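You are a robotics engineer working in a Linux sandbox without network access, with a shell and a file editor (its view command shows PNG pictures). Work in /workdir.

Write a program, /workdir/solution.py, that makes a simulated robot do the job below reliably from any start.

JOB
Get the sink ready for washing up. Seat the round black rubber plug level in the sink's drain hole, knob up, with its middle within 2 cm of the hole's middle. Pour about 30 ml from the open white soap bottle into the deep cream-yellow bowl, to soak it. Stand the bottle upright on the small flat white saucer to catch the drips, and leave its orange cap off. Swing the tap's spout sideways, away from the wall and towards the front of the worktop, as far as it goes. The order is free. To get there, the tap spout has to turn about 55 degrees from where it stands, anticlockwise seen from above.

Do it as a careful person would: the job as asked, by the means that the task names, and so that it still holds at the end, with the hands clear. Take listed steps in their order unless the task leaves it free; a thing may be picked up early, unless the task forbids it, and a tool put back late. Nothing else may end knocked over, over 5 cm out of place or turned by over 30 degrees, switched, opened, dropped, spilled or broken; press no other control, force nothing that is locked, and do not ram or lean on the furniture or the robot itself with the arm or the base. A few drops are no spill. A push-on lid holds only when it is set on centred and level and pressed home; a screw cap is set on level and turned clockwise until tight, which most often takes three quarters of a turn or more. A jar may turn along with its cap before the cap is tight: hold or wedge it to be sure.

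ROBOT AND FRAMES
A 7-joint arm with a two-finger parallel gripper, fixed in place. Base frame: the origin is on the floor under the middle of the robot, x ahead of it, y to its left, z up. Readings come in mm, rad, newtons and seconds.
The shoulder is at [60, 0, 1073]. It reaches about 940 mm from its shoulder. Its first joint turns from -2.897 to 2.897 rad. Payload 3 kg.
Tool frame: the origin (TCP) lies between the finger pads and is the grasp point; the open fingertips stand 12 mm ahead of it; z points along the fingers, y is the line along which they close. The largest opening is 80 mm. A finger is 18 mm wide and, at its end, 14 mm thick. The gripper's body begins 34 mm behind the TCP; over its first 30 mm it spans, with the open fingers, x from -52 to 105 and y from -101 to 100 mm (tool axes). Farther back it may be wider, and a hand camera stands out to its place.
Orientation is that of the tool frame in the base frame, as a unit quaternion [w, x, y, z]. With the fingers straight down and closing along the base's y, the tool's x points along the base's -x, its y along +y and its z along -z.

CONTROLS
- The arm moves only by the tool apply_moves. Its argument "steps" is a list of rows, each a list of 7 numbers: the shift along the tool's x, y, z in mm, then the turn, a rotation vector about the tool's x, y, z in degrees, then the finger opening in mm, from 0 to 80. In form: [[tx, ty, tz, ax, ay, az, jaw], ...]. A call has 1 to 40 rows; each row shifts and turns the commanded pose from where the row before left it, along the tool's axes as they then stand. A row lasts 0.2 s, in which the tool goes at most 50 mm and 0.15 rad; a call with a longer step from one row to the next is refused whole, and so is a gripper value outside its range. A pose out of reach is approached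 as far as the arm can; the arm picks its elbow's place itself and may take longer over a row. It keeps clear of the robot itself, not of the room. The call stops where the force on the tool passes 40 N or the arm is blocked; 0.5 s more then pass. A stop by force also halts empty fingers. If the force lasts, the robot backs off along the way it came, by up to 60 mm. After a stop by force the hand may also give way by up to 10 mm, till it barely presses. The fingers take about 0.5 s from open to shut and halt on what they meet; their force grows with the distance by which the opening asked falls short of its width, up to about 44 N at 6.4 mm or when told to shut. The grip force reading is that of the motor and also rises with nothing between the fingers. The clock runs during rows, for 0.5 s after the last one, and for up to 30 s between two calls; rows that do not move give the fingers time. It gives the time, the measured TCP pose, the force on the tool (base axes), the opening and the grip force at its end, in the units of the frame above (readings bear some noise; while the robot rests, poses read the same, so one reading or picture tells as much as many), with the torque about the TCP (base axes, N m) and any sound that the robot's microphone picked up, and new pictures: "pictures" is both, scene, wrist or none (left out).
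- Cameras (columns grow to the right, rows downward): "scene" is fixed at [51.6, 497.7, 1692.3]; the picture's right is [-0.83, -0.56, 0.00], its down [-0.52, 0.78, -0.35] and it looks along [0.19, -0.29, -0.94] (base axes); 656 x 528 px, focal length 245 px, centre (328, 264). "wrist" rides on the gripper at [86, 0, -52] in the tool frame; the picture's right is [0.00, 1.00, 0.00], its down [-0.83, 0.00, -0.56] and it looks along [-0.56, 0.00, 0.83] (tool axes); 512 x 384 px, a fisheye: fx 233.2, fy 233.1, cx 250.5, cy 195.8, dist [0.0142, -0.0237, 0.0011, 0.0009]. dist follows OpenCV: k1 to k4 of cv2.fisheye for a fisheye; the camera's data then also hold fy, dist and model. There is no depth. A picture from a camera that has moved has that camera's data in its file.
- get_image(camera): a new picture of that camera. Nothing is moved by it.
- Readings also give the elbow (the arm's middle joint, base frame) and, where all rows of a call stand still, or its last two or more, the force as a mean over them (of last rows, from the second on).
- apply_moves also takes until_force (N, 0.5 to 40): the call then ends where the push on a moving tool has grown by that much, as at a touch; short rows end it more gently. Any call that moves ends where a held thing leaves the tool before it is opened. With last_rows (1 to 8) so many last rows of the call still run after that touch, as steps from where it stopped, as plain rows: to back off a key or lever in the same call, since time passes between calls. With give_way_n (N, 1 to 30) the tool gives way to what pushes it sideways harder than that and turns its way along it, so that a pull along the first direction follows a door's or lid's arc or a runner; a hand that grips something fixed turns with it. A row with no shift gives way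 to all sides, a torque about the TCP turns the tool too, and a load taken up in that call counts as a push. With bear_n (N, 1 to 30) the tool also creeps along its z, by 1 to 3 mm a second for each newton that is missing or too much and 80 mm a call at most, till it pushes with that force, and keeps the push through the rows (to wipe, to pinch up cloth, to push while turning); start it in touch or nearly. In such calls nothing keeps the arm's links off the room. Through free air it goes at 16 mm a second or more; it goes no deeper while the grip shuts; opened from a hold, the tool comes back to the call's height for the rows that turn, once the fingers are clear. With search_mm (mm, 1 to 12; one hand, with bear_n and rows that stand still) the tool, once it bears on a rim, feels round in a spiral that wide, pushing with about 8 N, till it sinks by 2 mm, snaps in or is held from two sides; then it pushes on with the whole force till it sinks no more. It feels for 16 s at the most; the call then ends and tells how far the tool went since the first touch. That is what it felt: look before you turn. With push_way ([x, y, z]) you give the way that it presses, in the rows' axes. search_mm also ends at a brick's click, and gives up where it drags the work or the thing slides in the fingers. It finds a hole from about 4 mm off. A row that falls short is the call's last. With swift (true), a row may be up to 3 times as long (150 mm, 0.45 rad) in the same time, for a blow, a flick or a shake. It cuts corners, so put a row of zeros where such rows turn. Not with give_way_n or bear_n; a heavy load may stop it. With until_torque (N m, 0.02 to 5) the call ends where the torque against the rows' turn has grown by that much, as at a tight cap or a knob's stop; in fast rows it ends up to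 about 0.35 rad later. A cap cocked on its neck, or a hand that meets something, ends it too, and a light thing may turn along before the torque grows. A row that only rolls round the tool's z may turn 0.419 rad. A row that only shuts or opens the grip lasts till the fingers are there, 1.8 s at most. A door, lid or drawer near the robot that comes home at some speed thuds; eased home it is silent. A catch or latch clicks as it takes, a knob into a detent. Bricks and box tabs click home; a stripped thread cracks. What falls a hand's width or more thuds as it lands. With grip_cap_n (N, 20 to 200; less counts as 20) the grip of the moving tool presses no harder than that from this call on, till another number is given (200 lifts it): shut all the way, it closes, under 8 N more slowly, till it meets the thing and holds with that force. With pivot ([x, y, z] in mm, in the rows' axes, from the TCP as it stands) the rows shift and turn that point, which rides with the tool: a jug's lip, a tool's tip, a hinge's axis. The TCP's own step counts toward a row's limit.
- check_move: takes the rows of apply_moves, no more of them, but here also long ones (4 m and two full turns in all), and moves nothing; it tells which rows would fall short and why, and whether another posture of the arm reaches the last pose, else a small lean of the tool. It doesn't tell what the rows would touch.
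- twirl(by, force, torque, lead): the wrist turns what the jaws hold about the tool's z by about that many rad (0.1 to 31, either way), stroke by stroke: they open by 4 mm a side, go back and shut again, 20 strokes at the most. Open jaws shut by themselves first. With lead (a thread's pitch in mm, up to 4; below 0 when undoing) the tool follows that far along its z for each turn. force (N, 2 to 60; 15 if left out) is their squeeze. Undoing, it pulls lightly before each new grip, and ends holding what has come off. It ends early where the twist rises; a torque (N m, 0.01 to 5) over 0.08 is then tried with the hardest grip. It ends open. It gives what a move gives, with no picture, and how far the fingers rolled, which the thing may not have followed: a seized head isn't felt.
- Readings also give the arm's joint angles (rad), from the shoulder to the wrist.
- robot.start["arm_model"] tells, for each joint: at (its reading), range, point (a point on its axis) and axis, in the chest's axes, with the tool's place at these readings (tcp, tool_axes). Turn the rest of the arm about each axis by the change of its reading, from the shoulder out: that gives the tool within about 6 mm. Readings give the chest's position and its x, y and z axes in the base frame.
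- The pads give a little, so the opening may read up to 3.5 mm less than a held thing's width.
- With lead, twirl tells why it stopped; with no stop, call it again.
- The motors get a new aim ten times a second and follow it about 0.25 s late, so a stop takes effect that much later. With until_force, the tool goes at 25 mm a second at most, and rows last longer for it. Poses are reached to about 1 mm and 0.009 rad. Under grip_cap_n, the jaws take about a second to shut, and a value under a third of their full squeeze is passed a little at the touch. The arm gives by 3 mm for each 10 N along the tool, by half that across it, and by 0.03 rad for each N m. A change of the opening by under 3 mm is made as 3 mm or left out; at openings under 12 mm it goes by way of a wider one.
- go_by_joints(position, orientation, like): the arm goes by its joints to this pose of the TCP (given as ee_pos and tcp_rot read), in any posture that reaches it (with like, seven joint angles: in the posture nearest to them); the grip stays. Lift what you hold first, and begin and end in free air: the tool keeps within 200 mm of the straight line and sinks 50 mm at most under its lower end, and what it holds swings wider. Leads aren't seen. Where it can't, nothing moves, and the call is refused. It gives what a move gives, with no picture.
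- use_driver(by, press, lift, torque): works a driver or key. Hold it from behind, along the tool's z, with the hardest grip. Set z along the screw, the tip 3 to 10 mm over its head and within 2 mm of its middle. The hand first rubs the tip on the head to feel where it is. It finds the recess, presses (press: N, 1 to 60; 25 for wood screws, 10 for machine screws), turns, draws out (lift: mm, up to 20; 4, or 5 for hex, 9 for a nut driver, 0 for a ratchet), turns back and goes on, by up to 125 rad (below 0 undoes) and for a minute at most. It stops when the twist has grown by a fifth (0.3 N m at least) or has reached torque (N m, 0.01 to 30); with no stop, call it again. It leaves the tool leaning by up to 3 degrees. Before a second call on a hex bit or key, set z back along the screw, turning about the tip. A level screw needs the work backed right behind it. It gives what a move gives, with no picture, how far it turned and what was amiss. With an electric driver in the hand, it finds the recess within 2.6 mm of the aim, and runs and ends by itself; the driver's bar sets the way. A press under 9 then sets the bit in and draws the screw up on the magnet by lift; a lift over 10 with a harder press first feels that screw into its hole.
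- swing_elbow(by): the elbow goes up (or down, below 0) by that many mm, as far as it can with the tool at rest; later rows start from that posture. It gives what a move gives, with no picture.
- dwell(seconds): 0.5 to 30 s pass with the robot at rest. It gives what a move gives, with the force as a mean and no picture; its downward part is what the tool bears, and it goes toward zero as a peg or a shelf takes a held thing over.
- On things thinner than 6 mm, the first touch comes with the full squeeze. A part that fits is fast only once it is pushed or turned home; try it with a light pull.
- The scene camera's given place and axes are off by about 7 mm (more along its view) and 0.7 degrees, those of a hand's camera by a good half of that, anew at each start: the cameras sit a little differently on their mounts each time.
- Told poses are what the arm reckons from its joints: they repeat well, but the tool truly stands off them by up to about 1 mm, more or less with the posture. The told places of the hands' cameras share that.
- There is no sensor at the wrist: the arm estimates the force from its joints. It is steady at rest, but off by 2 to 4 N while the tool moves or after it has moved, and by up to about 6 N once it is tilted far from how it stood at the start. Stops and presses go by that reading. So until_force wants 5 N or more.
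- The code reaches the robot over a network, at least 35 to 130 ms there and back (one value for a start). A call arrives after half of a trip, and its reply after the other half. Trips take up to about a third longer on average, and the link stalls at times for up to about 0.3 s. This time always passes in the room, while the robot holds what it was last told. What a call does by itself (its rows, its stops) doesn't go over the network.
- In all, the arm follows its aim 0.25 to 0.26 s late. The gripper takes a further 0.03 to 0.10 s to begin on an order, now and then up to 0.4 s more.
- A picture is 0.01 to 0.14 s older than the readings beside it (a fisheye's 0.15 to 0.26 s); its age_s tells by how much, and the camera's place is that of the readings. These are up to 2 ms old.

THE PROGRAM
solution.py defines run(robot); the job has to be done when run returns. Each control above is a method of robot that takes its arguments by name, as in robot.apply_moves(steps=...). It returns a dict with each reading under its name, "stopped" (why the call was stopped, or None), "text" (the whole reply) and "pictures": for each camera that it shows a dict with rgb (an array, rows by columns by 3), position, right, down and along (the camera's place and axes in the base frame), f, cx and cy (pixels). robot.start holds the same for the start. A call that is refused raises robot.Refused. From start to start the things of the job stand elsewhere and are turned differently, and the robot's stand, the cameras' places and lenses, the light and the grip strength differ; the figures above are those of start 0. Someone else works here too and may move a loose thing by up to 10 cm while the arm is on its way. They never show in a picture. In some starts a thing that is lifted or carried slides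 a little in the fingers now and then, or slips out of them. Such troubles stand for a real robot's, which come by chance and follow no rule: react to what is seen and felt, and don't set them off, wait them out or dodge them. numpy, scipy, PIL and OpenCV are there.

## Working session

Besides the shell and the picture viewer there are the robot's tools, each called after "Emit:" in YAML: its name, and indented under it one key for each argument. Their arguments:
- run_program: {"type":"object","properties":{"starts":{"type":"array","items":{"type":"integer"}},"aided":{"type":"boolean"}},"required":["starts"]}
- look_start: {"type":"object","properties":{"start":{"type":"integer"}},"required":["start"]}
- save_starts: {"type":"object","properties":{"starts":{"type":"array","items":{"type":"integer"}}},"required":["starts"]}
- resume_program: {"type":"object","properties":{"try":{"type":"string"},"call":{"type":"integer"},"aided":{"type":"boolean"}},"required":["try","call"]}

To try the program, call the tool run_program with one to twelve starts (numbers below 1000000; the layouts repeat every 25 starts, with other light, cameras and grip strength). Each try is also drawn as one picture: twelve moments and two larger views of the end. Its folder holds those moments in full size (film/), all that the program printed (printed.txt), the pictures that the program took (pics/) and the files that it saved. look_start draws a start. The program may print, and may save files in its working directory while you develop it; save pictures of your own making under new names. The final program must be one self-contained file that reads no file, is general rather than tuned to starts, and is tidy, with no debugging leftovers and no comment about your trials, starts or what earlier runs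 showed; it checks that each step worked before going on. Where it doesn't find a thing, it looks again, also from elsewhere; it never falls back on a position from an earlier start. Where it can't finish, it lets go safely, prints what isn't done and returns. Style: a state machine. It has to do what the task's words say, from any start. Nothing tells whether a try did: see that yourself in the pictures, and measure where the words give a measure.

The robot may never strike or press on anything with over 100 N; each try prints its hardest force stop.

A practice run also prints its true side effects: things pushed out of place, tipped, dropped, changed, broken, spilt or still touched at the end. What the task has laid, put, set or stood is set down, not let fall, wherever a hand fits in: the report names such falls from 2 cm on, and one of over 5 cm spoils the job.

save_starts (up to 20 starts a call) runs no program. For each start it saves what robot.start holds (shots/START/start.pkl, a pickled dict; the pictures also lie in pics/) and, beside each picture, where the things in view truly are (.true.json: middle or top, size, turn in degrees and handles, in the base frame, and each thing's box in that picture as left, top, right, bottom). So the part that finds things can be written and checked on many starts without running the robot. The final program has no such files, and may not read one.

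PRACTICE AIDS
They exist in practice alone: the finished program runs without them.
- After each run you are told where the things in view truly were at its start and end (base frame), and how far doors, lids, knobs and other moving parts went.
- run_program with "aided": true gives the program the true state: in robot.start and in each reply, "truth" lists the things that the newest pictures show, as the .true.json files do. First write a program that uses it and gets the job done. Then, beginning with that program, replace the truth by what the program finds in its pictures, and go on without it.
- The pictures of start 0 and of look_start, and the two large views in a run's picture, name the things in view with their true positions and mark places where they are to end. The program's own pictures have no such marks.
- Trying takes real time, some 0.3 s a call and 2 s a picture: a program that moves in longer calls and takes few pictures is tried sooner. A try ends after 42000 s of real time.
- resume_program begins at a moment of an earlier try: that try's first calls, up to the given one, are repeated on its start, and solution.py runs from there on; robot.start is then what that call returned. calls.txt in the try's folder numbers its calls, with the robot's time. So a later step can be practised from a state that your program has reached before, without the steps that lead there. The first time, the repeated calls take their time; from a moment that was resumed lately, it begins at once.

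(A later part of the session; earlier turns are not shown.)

```bash
cd /workdir && cat src/e_arm.py && cat src/d_see.py
```

```text
# ---------------------------------------------------------------------------------------------- the arm

class Arm:
    """Drives the robot in the sink's frame and keeps its last reading."""

    def __init__(self, robot, room):
        self.robot, self.room, self.reading = robot, room, robot.start
        self.planner = Planner(robot.start, room)
        self.jaw = 80.0

    @property
    def tool(self):
        return inv(self.room.frame) @ tool_in(self.reading)

    @property
    def joints(self):
        return np.array(self.reading['joint angles'])

    @property
    def width(self):
        return self.reading['grip_width']

    def run(self, path, **options):
        """Takes the tool through the poses of a path, one a row, and tells why it stopped, if it did."""
        steps = inv(np.concatenate([[self.tool], path[:-1]])) @ path
        rows = np.column_stack([place_of(steps), np.degrees(rotvec_of(steps)), np.full(len(path), self.jaw)])
        options = {option: value for option, value in options.items() if value}
        for first in range(0, len(rows), 40):
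            self.reading = self.robot.apply_moves(steps=rows[first:first + 40].tolist(), **options)
            if self.reading['stopped']:
                return self.reading['stopped']
        return None

    def go(self, keys, step=40, angle=7, grip=np.eye(4), **options):
        """Takes the tool, or with a grip the thing that it holds, through key poses; slowly close to things."""
        path = stack([self.tool, *interpolate(stack([self.tool @ inv(grip), *keys]), step, angle, grip)])
        close = self.room.hand_gap(path, self.width) < 12
        path = np.concatenate([interpolate(path[k:k + 2], 8, 2.5) if close[k:k + 2].any() else path[k + 1:k + 2]
                               for k in range(len(path) - 1)])
        stopped = self.run(path, **options)
        miss = inv(path[-1]) @ self.tool
        if stopped or norm(place_of(miss)) > 8 or norm(rotvec_of(miss)) > 0.06:
            raise Setback(stopped or 'the arm fell short')

    def feel(self, keys, force, step=2):
        """Creeps through key poses until the push has grown by force, and tells whether it has."""
        return bool(self.run(interpolate(stack([self.tool, *keys]), step, 7), until_force=force))

    def rest(self, seconds):
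        self.reading = self.robot.dwell(seconds=seconds)

    def grip(self, jaw):
        if jaw != self.jaw:
            self.jaw = float(jaw)
            self.run(stack([self.tool] * 2))

    def look(self, camera='wrist', after=0.5):
        self.rest(after)
        return self.view(self.robot.get_image(camera=camera)['pictures'][camera])

    def view(self, picture):
        """The view that a picture gives with the arm where it is now."""
        if picture.get('model') == 'fisheye':
            balls = sight_balls(self.width)
            centres, radii = transform(self.tool, balls[:, :3]), balls[:, 3]
        else:
            centres, radii = self.planner.balls(self.joints[None], self.width)
            centres, radii = centres[0], radii + 12
        return View(picture, self.room, tool_in(self.reading), (centres, radii))

    def travel(self, posture):
        """Takes the empty hand into the open, across by the joints, and in again to a posture."""
        self.withdraw()
        back, rise, outside_posture = self.planner.way_out(posture, self.jaw)
        for least_spread in (0.0, 0.15, 0.3, 0.3):
            try:
                for q in self.planner.detour(self.joints, outside_posture, self.jaw, least_spread):
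                    self.swing(q)
            except self.robot.Refused:
                continue
            if back or rise:
                self.go(retreat(self.planner.tool(posture[None])[0], back, rise)[1::-1], 25)
            return
        raise Setback('no free way for the arm')

    def swing(self, q):
        goal = self.room.frame @ self.planner.tool(q[None])[0]
        orientation = np.roll(Rotation.from_matrix(goal[:3, :3]).as_quat(), 1)
        self.reading = self.robot.go_by_joints(position=place_of(goal).tolist(), orientation=orientation.tolist(),
                                               like=q.tolist())
        if self.reading['stopped']:
            raise Setback(self.reading['stopped'])

    def reach(self, goals):
        """Takes the empty hand to the handiest of some poses, best first, and tells whether one was in reach."""
        q, which = self.planner.postures(goals, 25)
        if not len(q):
            return False
        cost = risk(self.planner.gaps(q, self.jaw), 16) + self.planner.effort(q - self.joints) + 0.2 * which
        if not np.isfinite(cost).any():
            return False
        self.travel(q[cost.argmin()])
        return True

    def withdraw(self, **options):
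        """Takes the hand out into the open, if it isn't there."""
        back, rise, _ = self.planner.way_out(self.joints, self.jaw)
        if back or rise:
            self.go(retreat(self.tool, back, rise)[1:], 25, **options)


def tool_in(reading):
    """The tool's pose in the base frame."""
    return pose(Rotation.from_quat(np.roll(reading['tcp_rot'], -1)).as_matrix(), reading['ee_pos'])


# ---------------------------------------------------------------------------------------------- pictures

class View:
    """One picture. Its layers are logarithms, so that a step in them doesn't depend on the exposure."""

    def __init__(self, picture, room, tool, balls):
        self.room, self.lens, self.tool = room, picture, tool
        self.name = 'wrist' if picture.get('model') == 'fisheye' else 'scene'
        axes = np.transpose([picture['right'], picture['down'], picture['along']])
        self.told = pose(Rotation.from_matrix(axes).as_matrix(), picture['position'])
        colour = np.log(cv2.GaussianBlur(picture['rgb'].astype(np.float32), (0, 0), 0.7) + 12)
        self.layers = {'light': colour.mean(2), 'warm': colour[..., 0] - colour[..., 2], 'red': colour[..., 0]}
        self.clear = self.unblocked(*balls)
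        self.rises = {}

    @property
    def camera(self):
        return inv(self.room.frame) @ self.told @ self.room.mounts[self.name]

    def unblocked(self, centres, radii):
        """The part of the picture that lies within the lens's circle and that the balls don't hide."""
        rows, columns = self.layers['light'].shape
        u, v = np.meshgrid(np.arange(1.5, columns, 4) - self.lens['cx'], np.arange(1.5, rows, 4) - self.lens['cy'])
        out = np.hypot(u, v) / self.lens['f'] + 1e-9
        angle = out if self.name == 'wrist' else np.arctan(out)
        rays = vectors(u, v, out * self.lens['f'] / np.tan(angle))
        centres = transform(inv(self.camera), centres)
        edge = np.sqrt(np.maximum((centres ** 2).sum(1) - radii ** 2, 1))
        clear = (rays / norm(rays, axis=-1, keepdims=True) @ centres.T < edge).all(-1) & (angle < 1.07)
        return cv2.resize(clear.astype(np.float32), (columns, rows))

    def project(self, points, camera=None):
        x, y, z = np.moveaxis(transform(inv(self.camera if camera is None else camera), points), -1, 0)
        if self.name == 'wrist':
            out = np.hypot(x, y) + 1e-9
            angle = np.minimum(np.arctan2(out, z), 1.5)
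            scale = angle * np.polyval([*self.lens['dist'][::-1], 1], angle ** 2) / out
        else:
            scale = 1 / np.maximum(z, 1e-3)
        return np.stack([self.lens['cx'] + self.lens['f'] * scale * x,
                         self.lens['cy'] + self.lens.get('fy', self.lens['f']) * scale * y], -1)

    def hide(self, points):
        """Leaves out what lies behind a convex thing."""
        cover = np.zeros_like(self.clear)
        cv2.fillConvexPoly(cover, cv2.convexHull(self.project(points).reshape(-1, 2).astype(np.int32)), 1)
        self.clear = self.clear * (1 - cv2.dilate(cover, np.ones((7, 7))))

    def sees(self, pixels):
        return sample(self.clear, pixels) > 0.9

    def rise(self, layer, blur):
        """The direction in which a layer rises, of length 1 at a clear edge and 0 where it is even."""
        if (layer, blur) not in self.rises:
            slope = np.dstack(np.gradient(cv2.GaussianBlur(self.layers[layer], (0, 0), blur))[::-1])
            self.rises[layer, blur] = slope / np.hypot(norm(slope, axis=2, keepdims=True), 0.027 / np.sqrt(blur))
        return self.rises[layer, blur]

    def agreement(self, edges, blur=0.8):
        """For edges (layer, points): how much of them has the layer rising to its right, and how much is in view."""
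        total, seen = [], []
        for layer, points in edges:
            pixels = self.project(points)
            seen.append(self.sees(pixels))
            total.append((sample(self.rise(layer, blur), pixels) * right_of(pixels)).sum(-1) * seen[-1])
        return np.concatenate(total, -1).mean(-1), np.concatenate(seen, -1).mean(-1)

    def snap(self, layer, pixels, reach):
        """The steepest rise within reach of each pixel of an edge: its place, direction and weight."""
        across, offsets = right_of(pixels), np.arange(-reach - 1, reach + 1.1, 0.25)
        line = pixels[:, None] + offsets[:, None] * across[:, None]
        levels = sample(self.layers[layer], line)
        slope = np.maximum(levels[:, 8:] - levels[:, :-8], 0) * np.exp(-(offsets[4:-4] / reach) ** 2 / 2)
        peak = slope.max(1)
        near = np.abs(offsets[4:-4] - offsets[4:-4][slope.argmax(1), None]) < 2
        shares = np.maximum(slope - 0.6 * peak[:, None], 0) * near + 1e-9
        offset = shares @ offsets[4:-4] / shares.sum(1)
        return pixels + offset[:, None] * across, across, self.sees(line).all(1) * peak / (peak + 0.06)


def sample(image, pixels):
    flat = np.clip(pixels, -9, 9999).reshape(-1, 2).astype(np.float32)
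    block = np.pad(flat, ((0, -len(flat) % 1024), (0, 0))).reshape(-1, 1024, 2)
    values = cv2.remap(image, block, None, cv2.INTER_LINEAR)
    return values.reshape((-1,) + image.shape[2:])[:len(flat)].reshape(pixels.shape[:-1] + image.shape[2:])


def right_of(pixels):
    """Unit vectors to the right of a curve in a picture."""
    along = np.gradient(pixels, axis=-2)
    return along[..., ::-1] * (-1, 1) / (norm(along, axis=-1, keepdims=True) + 1e-9)


def fit_edges(curves, spreads, reaches):
    """The parameters, near 0 within their spreads, that lay curves (view, layer, pixels) on edges in their pictures."""
    best = np.zeros(len(spreads))
    for reach in reaches:
        targets, across, weights = map(np.concatenate, zip(*[view.snap(layer, pixels, reach)
                                                             for view, layer, pixels in curves(best)]))

        def misses(values):
            off = ((np.concatenate([pixels for _, _, pixels in curves(values)]) - targets) * across).sum(1)
            return np.r_[weights * np.sign(off) * np.sqrt(np.log1p((off * 4 / reach) ** 2)) * reach / 4, values / spreads]

        best = least_squares(misses, best, x_scale=spreads, max_nfev=12).x
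    return best


def nudge(values):
    """A small change of pose, from three shifts and three turns in degrees."""
    return pose(rotation_by(np.radians(values[3:])), values[:3])


# ---------------------------------------------------------------------------------------------- finding the sink

def sink_guess(views):
    """The sink's frame, in the views' present one, where a steel plate in a wooden worktop fits best; and how well."""
    cell, half = 12.0, 160
    x, y = np.meshgrid(*[np.arange(-half, half + 1) * cell] * 2)
    wood = np.zeros(x.shape, np.float32)
    for view in views:
        pixels = view.project(vectors(x, y, WORKTOP))
        near = norm(vectors(x, y, WORKTOP) - place_of(view.camera), axis=-1) < 2.6 * (view.camera[2, 3] - WORKTOP)
        warm, light = (sample(view.layers[layer], pixels) for layer in ('warm', 'light'))
        wood += np.tanh(np.minimum(6 * (warm - 0.65), 4 * (light - 4.0))) * view.sees(pixels) * near
    wood, best = np.clip(wood, -1, 1), (-np.inf, None)
    x, y = x[60:-60, 60:-60], y[60:-60, 60:-60]
    for heading in np.arange(-180, 180, 2.0):
        out, along, _ = np.moveaxis(transform(turn(Z, -heading), vectors(x, y, 0)), -1, 0)
        plate = np.maximum(np.abs(out - np.mean(PLATE_X)) - np.ptp(PLATE_X) / 2,
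                           np.abs(along - np.mean(PLATE_Y)) - np.ptp(PLATE_Y) / 2)
        pattern = np.where((plate > 0) & (out > FRONT) & (out < WALL), 1.0, -0.35) * (np.abs(plate - 30) < 130)
        fit = cv2.matchTemplate(wood, (pattern / np.abs(pattern).sum()).astype(np.float32), cv2.TM_CCORR)
        places = vectors(*np.meshgrid(*[np.arange(-60, 61) * cell] * 2), 0)
        fit[transform(turn(Z, -heading), places)[..., 0] < -FRONT] = -1
        if fit.max() > best[0]:
            best = fit.max(), upright(places.reshape(-1, 3)[fit.argmax()], heading)
    return best[1], best[0]


def plate_edges():
    corners = vectors(np.take(PLATE_X, [0, 1, 1, 0, 0]), np.take(PLATE_Y, [0, 0, 1, 1, 0]), PLATE - 0.5)
    return [('warm', a + np.linspace(0.06, 0.94, int(norm(b - a) / 12))[:, None] * (b - a))
            for a, b in zip(corners, corners[1:])]


def settle_sink(room, views, reaches):
    """Corrects the sink's frame and the cameras' mounts by the edges of the plate, and tells how well they fit."""
    edges, frame = plate_edges(), room.frame

    def adopt(values):
        room.frame = frame @ upright((*values[:2], 0), values[2])
        room.mounts = {'wrist': nudge(values[3:9]), 'scene': nudge(values[9:])}

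    def curves(values):
        adopt(values)
        return [(view, layer, view.project(points)) for view in views for layer, points in edges]

    adopt(fit_edges(curves, np.r_[30, 30, 3, [4] * 3, [0.4] * 3, [6] * 3, [0.6] * 3], reaches))
    total, seen = np.sum([view.agreement(edges) for view in views], 0)
    return total / (seen + 0.05)


def sight_balls(jaw):
    """Balls in the tool's frame that cover what the hand hides from its own camera."""
    palm = [(2, y, -53, 22) for y in np.linspace(-85, 85, 18)]
    fingers = [(0, side * (jaw / 2 + out), z, r) for side in (-1, 1)
               for out, z, r in ((6, 4, 13), (8, -8, 14), (16, -20, 15), (20, -32, 17), (8, -34, 14))]
    return np.array(palm + fingers, float)


# ---------------------------------------------------------------------------------------------- finding things

# Arcs (layer, radius, height, from, to, points), in degrees anticlockwise from the side that faces the camera.
# The layer rises outwards across an anticlockwise arc and inwards across a clockwise one.
ARCS = {'bottle': [('warm', 16.1, 171.5, -75, 75, 10), ('warm', 18.7, 170.2, 85, -85, 12),
                   ('light', 14.3, 187.5, -170, 170, 12)],
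        'bowl': [('warm', 66.3, 57.3, -175, 175, 36)],
        'saucer': [('warm', 63.0, 20.0, -175, 175, 36)],
        'plug': [('light', 31.5, 1.8, -84, 84, 14), ('light', 31.2, 5.2, 96, 264, 14)],
        'seated plug': [('light', 31.2, 5.2, 80, 280, 20), ('light', 9.6, 26.5, 175, -175, 14)],
        'cap': [('warm', 18.2, 0.5, 80, -80, 8), ('warm', 18.5, 13.0, 260, 100, 8)],
        'drain': [('light', 22.6, 0.0, -175, 175, 24), ('light', 19.0, 0.0, 175, -175, 24),
                  ('light', 41.6, 0.5, -175, 175, 24)],
        'held bottle': [('light', 14.3, 188.0, -175, 175, 30), ('light', 16.0, 188.0, 175, -175, 30),
                        ('warm', 18.7, 170.2, 45, -45, 10)],
        'held plug': [('light', 31.5, 1.8, -80, 80, 30)]}
BOTTLE_FLANKS = [((30.3, 12.0), (30.3, 105.0)), ((30.3, 122.0), (19.2, 158.0))]


def edges_of(name, poses, view):
    """The edges (layer, points) that a thing shows in a view, for each of its poses."""
    x, y, z = np.moveaxis(transform(inv(poses), place_of(view.camera)[None]), -1, 0)

    def points(radius, height, degrees):
        angle = np.arctan2(y, x) + np.radians(degrees)
        return transform(poses, vectors(radius * np.cos(angle), radius * np.sin(angle), height))

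    edges = [(layer, points(radius, height, np.linspace(*span))) for layer, radius, height, *span in ARCS[name]]
    for low, high in BOTTLE_FLANKS if name == 'bottle' else []:
        (radius, height), slope = np.linspace(low, high, 6).T, (high[0] - low[0]) / (high[1] - low[1])
        aside = np.degrees(np.arccos(np.clip((radius + slope * (z - height)) / (np.hypot(x, y) + 1e-6), -1, 1)))
        edges += [('light', points(radius, height, -aside)), ('light', points(radius, height, aside)[..., ::-1, :])]
    return edges


def likeness(name, poses, views, blur=0.8):
    """How well the views show a thing at each pose, from about 0 to 1."""
    total, seen = np.sum([view.agreement(edges_of(name, poses, view), blur) for view in views], 0)
    return total / (seen + 0.2 * np.sqrt(len(views)))


def search(name, views, low, high, step=3.0, attitude=np.eye(4)):
    """The place between two corners where the views show a thing best, and how well they do."""
    places = vectors(*combinations(*[np.arange(a, b + 0.1, step) for a, b in zip(low, high)]))
    scores = np.concatenate([likeness(name, upright(part) @ attitude, views)
                             for part in np.array_split(places, len(places) // 4000 + 1)])
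    best = places[scores.argmax()]
    seen = refine(name, views, lambda values: upright(best + (*values, 0)) @ attitude, [4, 4])
    return place_of(seen @ inv(attitude)), likeness(name, seen, views)


def upset_attitude(heading):
    """How the disc of an upset plug lies: aslant with the knob at a heading or, with none, flat on the knob."""
    slant = np.eye(4) if heading is None else turn(Z, heading) @ turn(Y, -45)
    return shift(z=UPSET_HEIGHT) @ slant @ shift(z=-3.5)


def refine(name, views, pose_at, spreads, reaches=(4, 2)):
    """The pose, of those that pose_at gives for small parameters, that lays a thing's edges on the pictures."""
    def curves(values):
        return [(view, layer, view.project(points))
                for view in views for layer, points in edges_of(name, pose_at(values), view)]

    return pose_at(fit_edges(curves, np.array(spreads, float), reaches))


def circle(radius, height=0.0, count=48):
    angle = np.linspace(0, 2 * np.pi, count, endpoint=False)
    return vectors(radius * np.cos(angle), radius * np.sin(angle), height)


def held_grip(name, view, grip, spans):
    """How a thing sits in the fingers, and how well that is seen.

    It is sought around a grip, within spans of its shifts ahead, aside and up and of its turn between the pads.
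    """
    tool = inv(view.room.frame) @ view.tool

    def pose_at(values):
        ahead, aside, up, pivot = values
        return tool @ turn(Y, pivot) @ inv(grip) @ shift(ahead, aside, up)

    grid = np.array(combinations(*[np.arange(low, high + 0.1, 0.75) for low, high in spans]))
    best = grid[:, (likeness('held ' + name, pose_at(grid), [view], 2.5) - 0.002 * norm(grid, axis=0)).argmax()]
    spreads = [2 if high > low else 0.2 for low, high in spans]
    seen = refine('held ' + name, [view], lambda values: pose_at(best + values), spreads, (5, 3))
    return inv(seen) @ tool, likeness('held ' + name, seen, [view], 1.5)


def plug_in_drain(views):
    """The pose of the plug at the drain, where it may have tipped, or None if no dark disc is there."""
    def pose_at(values):
        x, y, *tip = values
        return pose(rotation_by(np.radians(vectors(*tip, 0))), vectors(x, y, PLUG_SEAT))

    grid = np.array(combinations(*[np.arange(-18, 18.1, 2)] * 2, *[np.arange(-24, 24.1, 8)] * 2))
    best = grid[:, likeness('seated plug', pose_at(grid), views, 1.5).argmax()]
    seen = refine('seated plug', views, lambda values: pose_at(best + values), [2, 2, 5, 5])
    darker = []
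    for view in views:
        disc, floor = view.project(transform(seen, np.array([circle(25, 5), circle(52, -10)])))
        light = sample(view.layers['light'], np.array([disc, floor]))
        darker += list((light[1] - light[0])[view.sees(disc) & view.sees(floor)])
    return seen if likeness('seated plug', seen, views) > 0.45 and np.median(darker or [0]) > 0.5 else None


def spout_heading(views):
    """The heading at which the views show the spout best, as a dark rod, and how well they do."""
    headings = np.arange(SPOUT_BACK - 10, SPOUT_FRONT + 10, 0.5)

    def edges(view):
        for a, b, radius in SPOUT:
            axis = transform(upright(TAP, headings), np.linspace(a, b, 17)[4:-1])
            aside = np.cross(np.gradient(axis, axis=1), axis - place_of(view.camera))
            aside *= radius / norm(aside, axis=-1, keepdims=True)
            yield from [('light', axis - aside), ('light', (axis + aside)[:, ::-1])]

    total, seen = np.sum([view.agreement(edges(view), 1.2) for view in views], 0)
    scores = total / (seen + 0.2)
    return headings[scores.argmax()], scores.max()


# ---------------------------------------------------------------------------------------------- watching the soap

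def neck_warmth(view, bottle, side):
    """How warm in colour the low side of the tilted bottle's neck is; it drops as the blue soap runs in."""
    angle, height = combinations(np.radians(side + np.arange(-24, 25, 6)), np.arange(166, 185, 2))
    wall = transform(bottle, vectors(MOUTH_RADIUS * np.cos(angle), MOUTH_RADIUS * np.sin(angle), height))
    return np.percentile(sample(view.layers['warm'], view.project(wall)), 15)


def soap_in_bowl(view, bowl):
    """The soap in the bowl in ml, from the radius of the strongest ring that is darker and bluer inside."""
    radii = np.arange(12, 58, 0.5)
    pixels = view.project(bowl + 14 * Z + radii[:, None, None] * circle(1, count=72))
    red, warm, seen = sample(view.layers['red'], pixels), sample(view.layers['warm'], pixels), view.sees(pixels)
    radii, seen = radii[2:-2], seen[4:] & seen[:-4]
    steps = np.clip(np.minimum(red[4:] - red[:-4], 2 * (warm[4:] - warm[:-4])), 0, 1)
    steps = (steps * seen).sum(1) / (seen.sum(1) + 6)
    if steps.max() < 0.14:
        return 0.0
    shares = np.maximum(steps - 0.6 * steps.max(), 0) * (np.abs(radii - radii[steps.argmax()]) < 3)
    return max(2.6 * (np.average(radii, weights=shares) - 29.6), 1.0)
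```

```bash
cd /workdir && cat src/f_job.py
```

```text
# ---------------------------------------------------------------------------------------------- the job

SOAP = 30.0
GOALS = {'soap': 'pouring the soap into the bowl', 'bottle': 'standing the bottle on the saucer',
         'plug': 'seating the plug', 'spout': 'swinging the spout to the front'}
NEEDS = {'soap': {'bottle', 'bowl'}, 'bottle': {'bottle', 'saucer'}, 'plug': {'plug'}, 'spout': set()}
TRIES = 8

# Where each thing is sought, as corners and a height, and the likeness from which it counts as found.
COUNTER = ((FRONT, -1050), (320, -170))
GROUNDS = {'bottle': [(*COUNTER, PLATE)], 'bowl': [(*COUNTER, PLATE)], 'saucer': [(*COUNTER, WORKTOP)],
           'cap': [((-180, -570), (210, -200), PLATE)],
           'plug': [(*COUNTER, PLATE), ((-130, -140), (140, 140), BASIN_FLOOR)]}
FOUND = {'bottle': 0.36, 'bowl': 0.5, 'saucer': 0.5, 'cap': 0.45, 'plug': 0.66}
HULLS = {'bottle': np.vstack([circle(17, MOUTH_HEIGHT), circle(19, 171), circle(30, 125), circle(30)]),
         'bowl': np.vstack([circle(68, 57), circle(35)]), 'plug': np.vstack([circle(33), circle(33, 6)])}

# How far a thing may sit from its grip: ahead, aside and up, and turned between the pads.
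STANDING = [(-7, 7), (-5, 5), (-7, 7), (0, 0)]
CARRIED = {'bottle': [(0, 0), (-0.75, 0.75), (-27, 3), (-18, 18)], 'plug': [(-6, 6), (-3, 1), (-6, 3), (0, 0)]}


class Job:
    """The state machine. Each state returns the next one, or raises a Setback, which leads to recover."""

    def __init__(self, robot):
        self.robot = robot
        self.room = Room(robot.start['pictures']['scene']['position'])
        self.arm = Arm(robot, self.room)
        self.planner, self.things = self.arm.planner, self.room.things
        self.first_views = [self.arm.view(picture) for picture in robot.start['pictures'].values()]
        self.sink_known = self.surveyed = False
        self.poured = self.seated = self.swung = False
        self.goal = self.name = self.plan = None  # The goal at hand, the thing to take for it, and how.
        self.tries = dict.fromkeys([None, *GOALS], 0)
        self.moved_clear = set()
        self.upset, self.knob_heading = False, None  # Whether the plug lies on its knob, and how.
        self.grip = self.first_grip = self.first_width = None  # How the held thing sits, and how it sat at first.

    def run(self):
        state = self.find_sink
        while state and self.tries[None] < TRIES:
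            try:
                state = state()
            except (Setback, self.robot.Refused) as setback:
                print(f'{state.__name__}: {setback}')
                self.tries[None] += self.goal is None
                state = self.recover
        self.let_go()
        print('\n'.join('Not done: ' + GOALS[goal] for goal in self.undone()) or 'All done.')

    def undone(self):
        stood = NEEDS['bottle'] <= set(self.things) and norm((self.things['bottle'] - self.things['saucer'])[:2]) < 14
        done = {'soap': self.poured, 'bottle': stood, 'plug': self.seated, 'spout': self.swung}
        return [goal for goal in GOALS if not done[goal]]

    def again(self, state, reason):
        """Goes back to a state, as long as the goal has tries left."""
        if self.tries[self.goal] >= TRIES:
            raise Setback(reason)
        print(f'Once more: {reason}.')
        self.tries[self.goal] += 1
        return state

    # ------------------------------------------------------------------------------------------ states

    def find_sink(self):
        """Finds the sink roughly, and rolls the hand for other views until it does."""
        self.room.frame = np.eye(4)
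        self.room.mounts = {camera: np.eye(4) for camera in self.room.mounts}
        roll = -np.sign(self.arm.joints[6]) * 0.9 * np.eye(7)[6]
        for _ in range(4):
            frame, fit = sink_guess(self.first_views)
            if fit > 0.4:
                self.room.frame = frame
                settle_sink(self.room, self.first_views, (16, 8, 4))
                return self.survey
            self.arm.go(self.planner.tool((self.arm.joints + roll)[None]))
            self.first_views += [self.arm.look(), self.arm.look('scene')]
        print("The sink isn't to be seen.")
        return None

    def survey(self):
        """Looks over the sink from above and places everything; from elsewhere too while something is missing."""
        self.goal, views, missing = None, [], ['spout', *GROUNDS]
        self.arm.grip(80)
        for swerve in (0, 35, -35):
            views += [self.arm.look() for poses in lookouts(swerve) if self.arm.reach(poses)]
            views.append(self.arm.look('scene'))
            if not self.sink_known:
                self.first_views += views
                if settle_sink(self.room, self.first_views, (12, 6, 3, 2, 2)) < 0.6:
                    raise Setback("the sink's edges don't fit the pictures")
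                self.sink_known = True
            missing = [name for name in missing if not self.find(name, views)]
            if set(missing) <= {'cap'}:
                break
        for name in missing:
            self.things.pop(name, None)
        self.seated &= 'plug' not in missing
        self.surveyed = True
        return self.choose

    def choose(self):
        """Picks the next goal. The job ends when a fresh survey leaves none that can be reached."""
        for self.goal in self.undone():
            if self.tries[self.goal] < TRIES and NEEDS[self.goal] <= set(self.things):
                self.tries[self.goal] += 1
                self.surveyed = False
                self.name = 'bottle' if self.goal == 'soap' else self.goal
                return self.swing_spout if self.goal == 'spout' else self.plan_grasp
        return None if self.surveyed else self.survey

    def plan_grasp(self):
        """Plans the grasp for the goal, or one that first moves the thing to where it is easier to take."""
        name, now = self.name, self.arm.joints
        if name == 'plug' and self.upset:
            headings = HEADINGS if self.knob_heading is None else self.knob_heading + np.array([-6, 0, 6])
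            self.plan = self.planner.pick(now, BY_RIM, [(self.clear_routes(BY_RIM), True)], headings)
        else:
            tasks = [(pour_routes(self.things['bowl']), False)] if self.goal == 'soap' else []
            if name == 'plug' or 'saucer' in self.things:
                tasks.append((self.goal_routes(), True))
            hold, other = (BY_KNOB, BY_KNOB_ASLANT) if name == 'plug' else (BY_BODY, BY_NECK)
            self.plan = self.planner.pick(now, hold, tasks)
            cost = self.plan.cost if self.plan else np.inf
            if cost > (999 if name in self.moved_clear else 26):
                plan = self.planner.pick(now, other, [(self.clear_routes(other), True)])
                self.plan = plan if plan and plan.cost + 10 < cost else self.plan
        if not self.plan:
            raise Setback(f'no grasp of the {name} is in reach')
        return self.close_in

    def close_in(self):
        """Brings the open hand round the thing in stages, and starts over if the thing has been moved."""
        name, hold, planned, trail = self.name, self.plan.hold, self.things[self.name], []
        self.arm.grip(hold.opening)
        self.arm.travel(self.plan.hover)
        for stage in range(1, APPROACH_KEYS):
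            trail.append(self.arm.tool)
            if not self.refind(name, [self.arm.look()]) or norm(self.things[name] - planned) > 12:
                self.arm.go(trail[::-1], 25)
                if not self.refind(name, [self.arm.look(), self.arm.look('scene')], 130):
                    raise Setback(f'the {name} is no longer where it was')
                return self.again(self.plan_grasp, f'the {name} has been moved')
            grasp = upright(self.things[name], self.plan.heading) @ self.plan.grip
            self.arm.go([approach(hold, grasp)[stage]], 20, until_force=15 if stage == APPROACH_KEYS - 1 else None)
        return self.grasp

    def grasp(self):
        """Shuts the fingers, checks what they hold and lifts it off."""
        name, hold, grip = self.name, self.plan.hold, self.plan.grip
        if name == 'bottle' and held_grip(name, self.arm.look(), grip, STANDING)[1] < 0.25:
            raise Setback("the bottle isn't between the fingers")
        self.arm.grip(0)
        self.arm.rest(0.5)
        if abs(self.arm.width - hold.width) > 4.5:
            raise Setback(f'the fingers have shut to {self.arm.width:.0f} mm, which is not on the {name}')
        if hold is BY_BODY:
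            grip = held_grip(name, self.arm.look(), grip, STANDING)[0]
        self.grip, self.first_grip, self.first_width = grip, grip, self.arm.width
        self.arm.go([shift(z=14) @ self.arm.tool], 7)
        self.check_grip()
        if hold is BY_BODY:
            return self.pour if self.goal == 'soap' else self.stand_bottle
        return self.seat_plug if hold is BY_KNOB else self.move_clear

    def move_clear(self):
        """Puts the held thing down on a free spot of the drainer, and turns an upset plug over on the way."""
        self.moved_clear.add(self.name)
        self.put_aside()
        views = self.release()
        return self.choose if self.plan.hold is not BY_RIM and self.refind(self.name, views) else self.survey

    def pour(self):
        """Tilts the bottle over the bowl until the soap is at its neck, then tips it out in small doses."""
        routes = pour_routes(self.things['bowl'])
        number = self.start_route(routes, release=False)
        pouring = Pouring(self, POUR_HEADINGS[number], POUR_SIDES[number])
        try:
            self.poured = pouring.prime() and pouring.dose()
        finally:
            pouring.right()
        if self.poured:
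            self.goal = 'bottle'
            return self.stand_bottle if 'saucer' in self.things else self.move_clear
        if not self.refind('bowl', pouring.views + [self.arm.look('scene')], 130):
            raise Setback('the bowl is no longer where it was')
        return self.again(self.pour, 'the bowl has been moved')

    def stand_bottle(self):
        """Sets the bottle down in the middle of the saucer."""
        routes = self.goal_routes()
        above, over = routes[self.start_route(routes)]
        if self.saucer_gone():
            return self.again(self.follow_saucer, 'the saucer has been moved')
        height = self.lower(over) - self.things['saucer'][2]
        if self.saucer_gone() or (abs(height - SAUCER_FLOOR) > 5 and self.tries['bottle'] < 2):
            self.carry([above])
            return self.again(self.follow_saucer, "the saucer isn't under the bottle")
        self.things['bottle'] = self.things['saucer'] + SAUCER_FLOOR * Z
        views = self.release()
        if not self.refind('bottle', views):
            raise Setback("the bottle isn't standing where it was put")
        self.hide_things(views, ['bottle'])
        if not self.refind('saucer', views, 130) or 'bottle' in self.undone():
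            raise Setback("the bottle isn't in the middle of the saucer")
        return self.choose

    def follow_saucer(self):
        """Takes the bottle aside to see where the saucer is now."""
        here = self.arm.tool @ inv(self.grip)
        self.start_route(stack([here @ shift(*combinations([-80, 0], [-220, 220]), 30)] * 2), release=False)
        if not self.refind('saucer', [self.look_past(), self.look_past('scene')], 130):
            raise Setback('the saucer is no longer where it was')
        return self.stand_bottle

    def seat_plug(self):
        """Takes the plug down to the drain, which it sights on the way, and seats it."""
        routes, views = self.goal_routes(), []
        route = routes[self.start_route(routes)]
        for key in route[-4:-1]:
            self.carry([key])
            views.append(self.check_grip())
            views[-1].hide(transform(self.arm.tool @ inv(self.grip), HULLS['plug']))
        drain, fit = search('drain', views, (-8, -8, BASIN_FLOOR), (8, 8, BASIN_FLOOR), 1)
        drain = drain[:2] if fit > 0.35 else (0, 0)  # Where the chrome mirrors the hand, the sink's edges place it.
        if abs(self.lower(shift(*drain) @ route[-1]) - PLUG_SEAT) > 6:
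            raise Setback("the plug doesn't come down on the drain")
        self.things['plug'] = vectors(*drain, PLUG_SEAT)
        plug = plug_in_drain(self.release()[-1:])
        self.seated = plug is not None and norm(place_of(plug)[:2]) < 10 and plug[2, 2] > np.cos(np.radians(7))
        if not self.seated:
            raise Setback("the plug doesn't sit level in the drain")
        return self.choose

    def swing_spout(self):
        """Takes the spout between loose fingers and leads it round until it meets its stop."""
        if self.room.spout is None:
            raise Setback("the spout isn't to be seen")
        routes, grips = spout_routes(self.room.spout)
        q, which = self.planner.postures(routes[:, 0], 20)
        cost = self.planner.follow(q, interpolate(routes[which], 30, 15), 70, 'spout')[0]
        cost += self.planner.effort(q - self.arm.joints) + 4 * np.abs(grips[which, 2, 1])
        if not np.isfinite(cost).any():
            raise Setback('the spout is out of reach')
        grip = grips[which[cost.argmin()]]
        self.arm.grip(70)
        self.arm.travel(q[cost.argmin()])
        self.arm.go([upright(TAP, self.room.spout) @ grip], 20, until_force=15)
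        self.arm.grip(0)
        self.arm.rest(0.5)
        if not 16 < self.arm.width < 28:
            raise Setback(f'the fingers have shut to {self.arm.width:.0f} mm, which is not on the spout')
        self.arm.grip(self.arm.width + 7)
        for force in (12, 22, 32):
            arc = upright(TAP, np.linspace(self.room.spout, SPOUT_FRONT + 12, 20)[1:])
            stopped = self.arm.feel(arc @ grip, force, 4)
            self.room.spout = heading_of(self.arm.tool @ inv(grip)) % 360
            self.swung = stopped and self.room.spout > SPOUT_FRONT - 1.5
            if self.swung:
                break
        self.room.spout = min(self.room.spout, SPOUT_FRONT)
        self.arm.grip(70)
        self.arm.go([self.arm.tool @ shift(z=-80)], 20)
        if not self.swung:
            raise Setback("the spout hasn't come to its stop")
        return self.choose

    def recover(self):
        """Gets the hand empty and clear after a setback, and has everything looked for anew."""
        self.goal = None
        if not self.sink_known:
            return self.find_sink
        self.arm.rest(1.0)
        if self.holding() and not self.over_free_ground():
            with suppress(Setback):
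                self.put_aside()
        self.let_go()
        with suppress(Setback):
            self.arm.withdraw(until_force=15)
        return self.survey

    # ------------------------------------------------------------------------------------------ looking

    def find(self, name, views):
        """Places the spout or a loose thing anew by some views, and tells whether they show it."""
        if name == 'spout':
            heading, fit = spout_heading(views)
            if fit > 0.2:
                self.room.spout, self.swung = heading, self.swung and heading > SPOUT_FRONT - 7
            return fit > 0.2
        if name == 'plug':
            return self.find_plug(views)
        place, fit = self.seek(name, views)
        if fit > FOUND[name]:
            self.things[name] = place
        if name == 'saucer' and 'bottle' in self.things and norm(self.things['bottle'] - place) < 40:
            self.things['bottle'][2] = WORKTOP + SAUCER_FLOOR
            self.refind('bottle', views)
        return fit > FOUND[name]

    def find_plug(self, views):
        """Seeks the plug at the drain, then upright anywhere, then upset."""
        plug, self.upset = plug_in_drain(views), False
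        self.seated &= plug is not None and norm(place_of(plug)[:2]) < 10
        if plug is not None:
            self.things['plug'] = place_of(plug @ shift(z=24)) - 24 * Z
            return True
        self.hide_things(views, ['bottle', 'bowl'])
        place, fit = self.seek('plug', views)
        if fit < 0.75:
            for heading in [None, *HEADINGS[::2]]:
                other, other_fit = self.seek('plug', views, upset_attitude(heading))
                if other_fit > fit:
                    place, fit, self.upset, self.knob_heading = other, other_fit, True, heading
        if fit > FOUND['plug']:
            self.things['plug'] = place
        return fit > FOUND['plug']

    def seek(self, name, views, attitude=np.eye(4)):
        """The best place for a thing on all its grounds, and how well the views show it there."""
        return max((search(name, views, (*low, height), (*high, height), 3, attitude)
                    for low, high, height in GROUNDS[name]), key=lambda found: found[1])

    def refind(self, name, views, reach=24):
        """Corrects a thing's place by some views, and tells whether they show it within reach of the last one."""
        place, span = self.things[name], vectors(reach, reach, 0)
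        model = 'seated plug' if name == 'plug' and abs(place[2] - PLUG_SEAT) < 6 else name
        attitude = upset_attitude(self.knob_heading) if name == 'plug' and self.upset else np.eye(4)
        place, fit = search(model, views, place - span, place + span, 2, attitude)
        found = fit > min(FOUND[name], 0.45)
        if found:
            self.things[name] = place
        return found

    def hide_things(self, views, names):
        for view in views:
            for name in set(names) & set(self.things):
                view.hide(self.things[name] + HULLS[name])

    def look_past(self, camera='wrist', after=0.5):
        """A view without the part that the held bottle hides."""
        view = self.arm.look(camera, after)
        view.hide(transform(self.arm.tool @ inv(self.grip), HULLS['bottle']))
        return view

    def saucer_gone(self):
        """Whether the scene camera has the saucer's place in view and doesn't see it there."""
        view, place = self.look_past('scene'), self.things['saucer']
        if view.agreement(edges_of('saucer', upright(place), view))[1] < 0.4:
            return False
        seen, fit = search('saucer', [view], place - (24, 24, 0), place + (24, 24, 0), 2)
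        return fit < 0.35 or norm(seen - place) > 16

    # ------------------------------------------------------------------------------------------ handling

    def holding(self):
        return self.grip is not None and self.arm.width > 10

    def check_grip(self):
        """Corrects the grip by a look at the held thing, and returns that view."""
        view, hold = self.arm.look(), self.plan.hold
        if self.arm.width < self.first_width - 4:
            raise Setback(f'the {self.name} has slipped')
        if hold is BY_BODY or (hold is BY_KNOB and norm(place_of(self.arm.tool) - self.things['plug']) > 50):
            grip, fit = held_grip(self.name, view, self.first_grip, CARRIED[self.name])
            if fit > (0.3 if hold is BY_BODY else 0.65):
                self.grip = grip
        return view

    def goal_routes(self):
        """The routes of the thing at hand to where it is to end."""
        if self.name == 'bottle':
            return put_routes(self.things['saucer'] + SAUCER_FLOOR * Z, CARRY_HEIGHTS[:1])
        return drain_routes()[:, 1 if self.things['plug'][2] < PLATE - 50 else 0:]

    def clear_routes(self, hold):
        routes = free_routes(self.room, hold.name)
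        return routes @ TURN_OVER if hold is BY_RIM else routes

    def carry(self, keys):
        self.arm.go(keys, 30, 6, self.grip)

    def start_route(self, routes, release=True):
        """Carries the held thing to the start of the best route, and returns that route's number."""
        cost = self.planner.carry(self.arm.joints[None], self.grip[None], self.plan.hold, routes, release)[0][0]
        if not np.isfinite(cost).any():
            raise Setback(f'no free way for the {self.name}')
        for key in lead_in(self.arm.tool @ inv(self.grip), routes[cost.argmin(), 0])[1:]:
            if not np.allclose(key, self.arm.tool @ inv(self.grip), atol=0.02 + 4 * np.eye(4)[3]):
                self.carry([key])
                self.check_grip()
        return cost.argmin()

    def lower(self, over):
        """Lowers the held thing by way of a pose until it is borne, and returns the height of its foot."""
        self.arm.go([over], 20, 6, self.grip)
        self.check_grip()
        self.carry([over])
        if not self.arm.feel([shift(z=-SET_DOWN - 18) @ self.arm.tool], 7):
            raise Setback(f'nothing bears the {self.name}')
        return (self.arm.tool @ inv(self.grip))[2, 3]

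    def put_aside(self):
        routes = self.clear_routes(self.plan.hold)
        over = routes[self.start_route(routes), -1]
        self.lower(over)
        self.things[self.name] = vectors(*place_of(over)[:2], PLATE)

    def release(self):
        """Opens the hand, draws it back and returns the views on the way."""
        self.arm.grip(self.plan.hold.opening)
        self.grip, views = None, []
        for _ in range(2):
            self.arm.go([self.arm.tool @ shift(z=-WITHDRAWAL / 2)], 20)
            views.append(self.arm.look())
        return views

    def over_free_ground(self):
        """Whether the held thing can be set down straight below: on the counter, or the plug in the basin."""
        x, y, z = place_of(self.arm.tool @ inv(self.grip))
        beside = self.room.distance(vectors(x, y, PLATE + 8), self.name, np.inf) > OUTLINES[self.name][0][0] + 3
        return z < PLATE - 20 or (beside and x > FRONT + 45 and y < -215)

    def let_go(self):
        """Sets down what the hand still holds, and opens it."""
        if self.holding():
            self.arm.feel([shift(z=-230) @ self.arm.tool], 7, 4)
        self.arm.grip(max(self.arm.jaw, 44 if self.name == 'plug' and self.arm.width < 40 else 80))
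        self.grip = None


class Pouring:
    """Works the held bottle over the bowl, with the lip over the bowl's middle at every tilt."""

    def __init__(self, job, heading, side):
        self.job, self.arm, self.heading, self.side = job, job.arm, heading, side
        self.bowl = job.things['bowl']
        self.tilt, self.soap, self.views = 0.0, 0.0, []

    def pose(self, tilt):
        return pouring_pose(self.bowl, self.heading, self.side, tilt)

    def tip(self, tilt):
        keys = self.pose(np.linspace(self.tilt, tilt, 2 + int(abs(tilt - self.tilt) / 8))[1:])
        self.tilt = tilt
        self.arm.go(keys, 25, 4, self.job.grip)

    def watch(self, after):
        """Looks into the bowl and notes the soap in it. Returns the view, or None if the bowl isn't under the lip."""
        view = self.job.look_past(after=after)
        if self.arm.width < 40:
            raise Setback('the bottle has slipped')
        near = upright(search('bowl', [view], self.bowl - (12, 12, 0), self.bowl + (12, 12, 0), 1.5)[0])
        bowl = refine('bowl', [view], lambda values: near @ shift(*values), [4, 4, 6])
        fit, seen = view.agreement(edges_of('bowl', bowl, view), 1.5)
        if seen > 0.1 and fit < 0.45 * seen:
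            return None
        self.soap = soap_in_bowl(view, place_of(bowl) if seen > 0.1 else self.bowl)
        return view

    def prime(self):
        """Tilts until the soap runs into the neck. Tells whether the bowl has stayed in its place."""
        dry = None
        for tilt in [50, *np.arange(62, 71, 4), *np.arange(72, 100, 1.5)]:
            self.tip(tilt)
            view = self.watch(0.8)
            if not view:
                return False
            warmth = neck_warmth(view, self.arm.tool @ inv(self.job.grip), self.side)
            if dry is None:
                dry, before = warmth, self.soap
            elif warmth < dry - 0.25 or self.soap > before + 3:
                return True
        raise Setback('no soap comes')

    def dose(self):
        """Dips the bottle briefly, a little deeper while little comes, until the bowl holds enough."""
        depth, deepest = self.tilt, self.tilt + 14
        while self.soap < SOAP - 2.5:
            if depth > deepest:
                raise Setback('too little soap comes')
            before, self.tilt = self.soap, depth - 3
            stopped = self.arm.run(self.pose(np.array([depth] * (5 if before < SOAP / 2 else 3) + [self.tilt])) @ self.job.grip)
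            if stopped:
                raise Setback(stopped)
            if not self.watch(1.0):
                return False
            depth += 0.8 if not self.soap else 0.3 if self.soap < before + 2 else 0
        print(f'Poured about {self.soap:.0f} ml.')
        return True

    def right(self):
        """Stands the bottle up again, with pauses for the lip to drain, and keeps the views of the bowl on the way."""
        for tilt in (self.tilt - 7, 62, 45):
            if 0 < tilt < self.tilt:
                self.tip(tilt)
                self.views.append(self.job.look_past(after=1.5))
        self.tip(0)


def run(robot):
    Job(robot).run()
```

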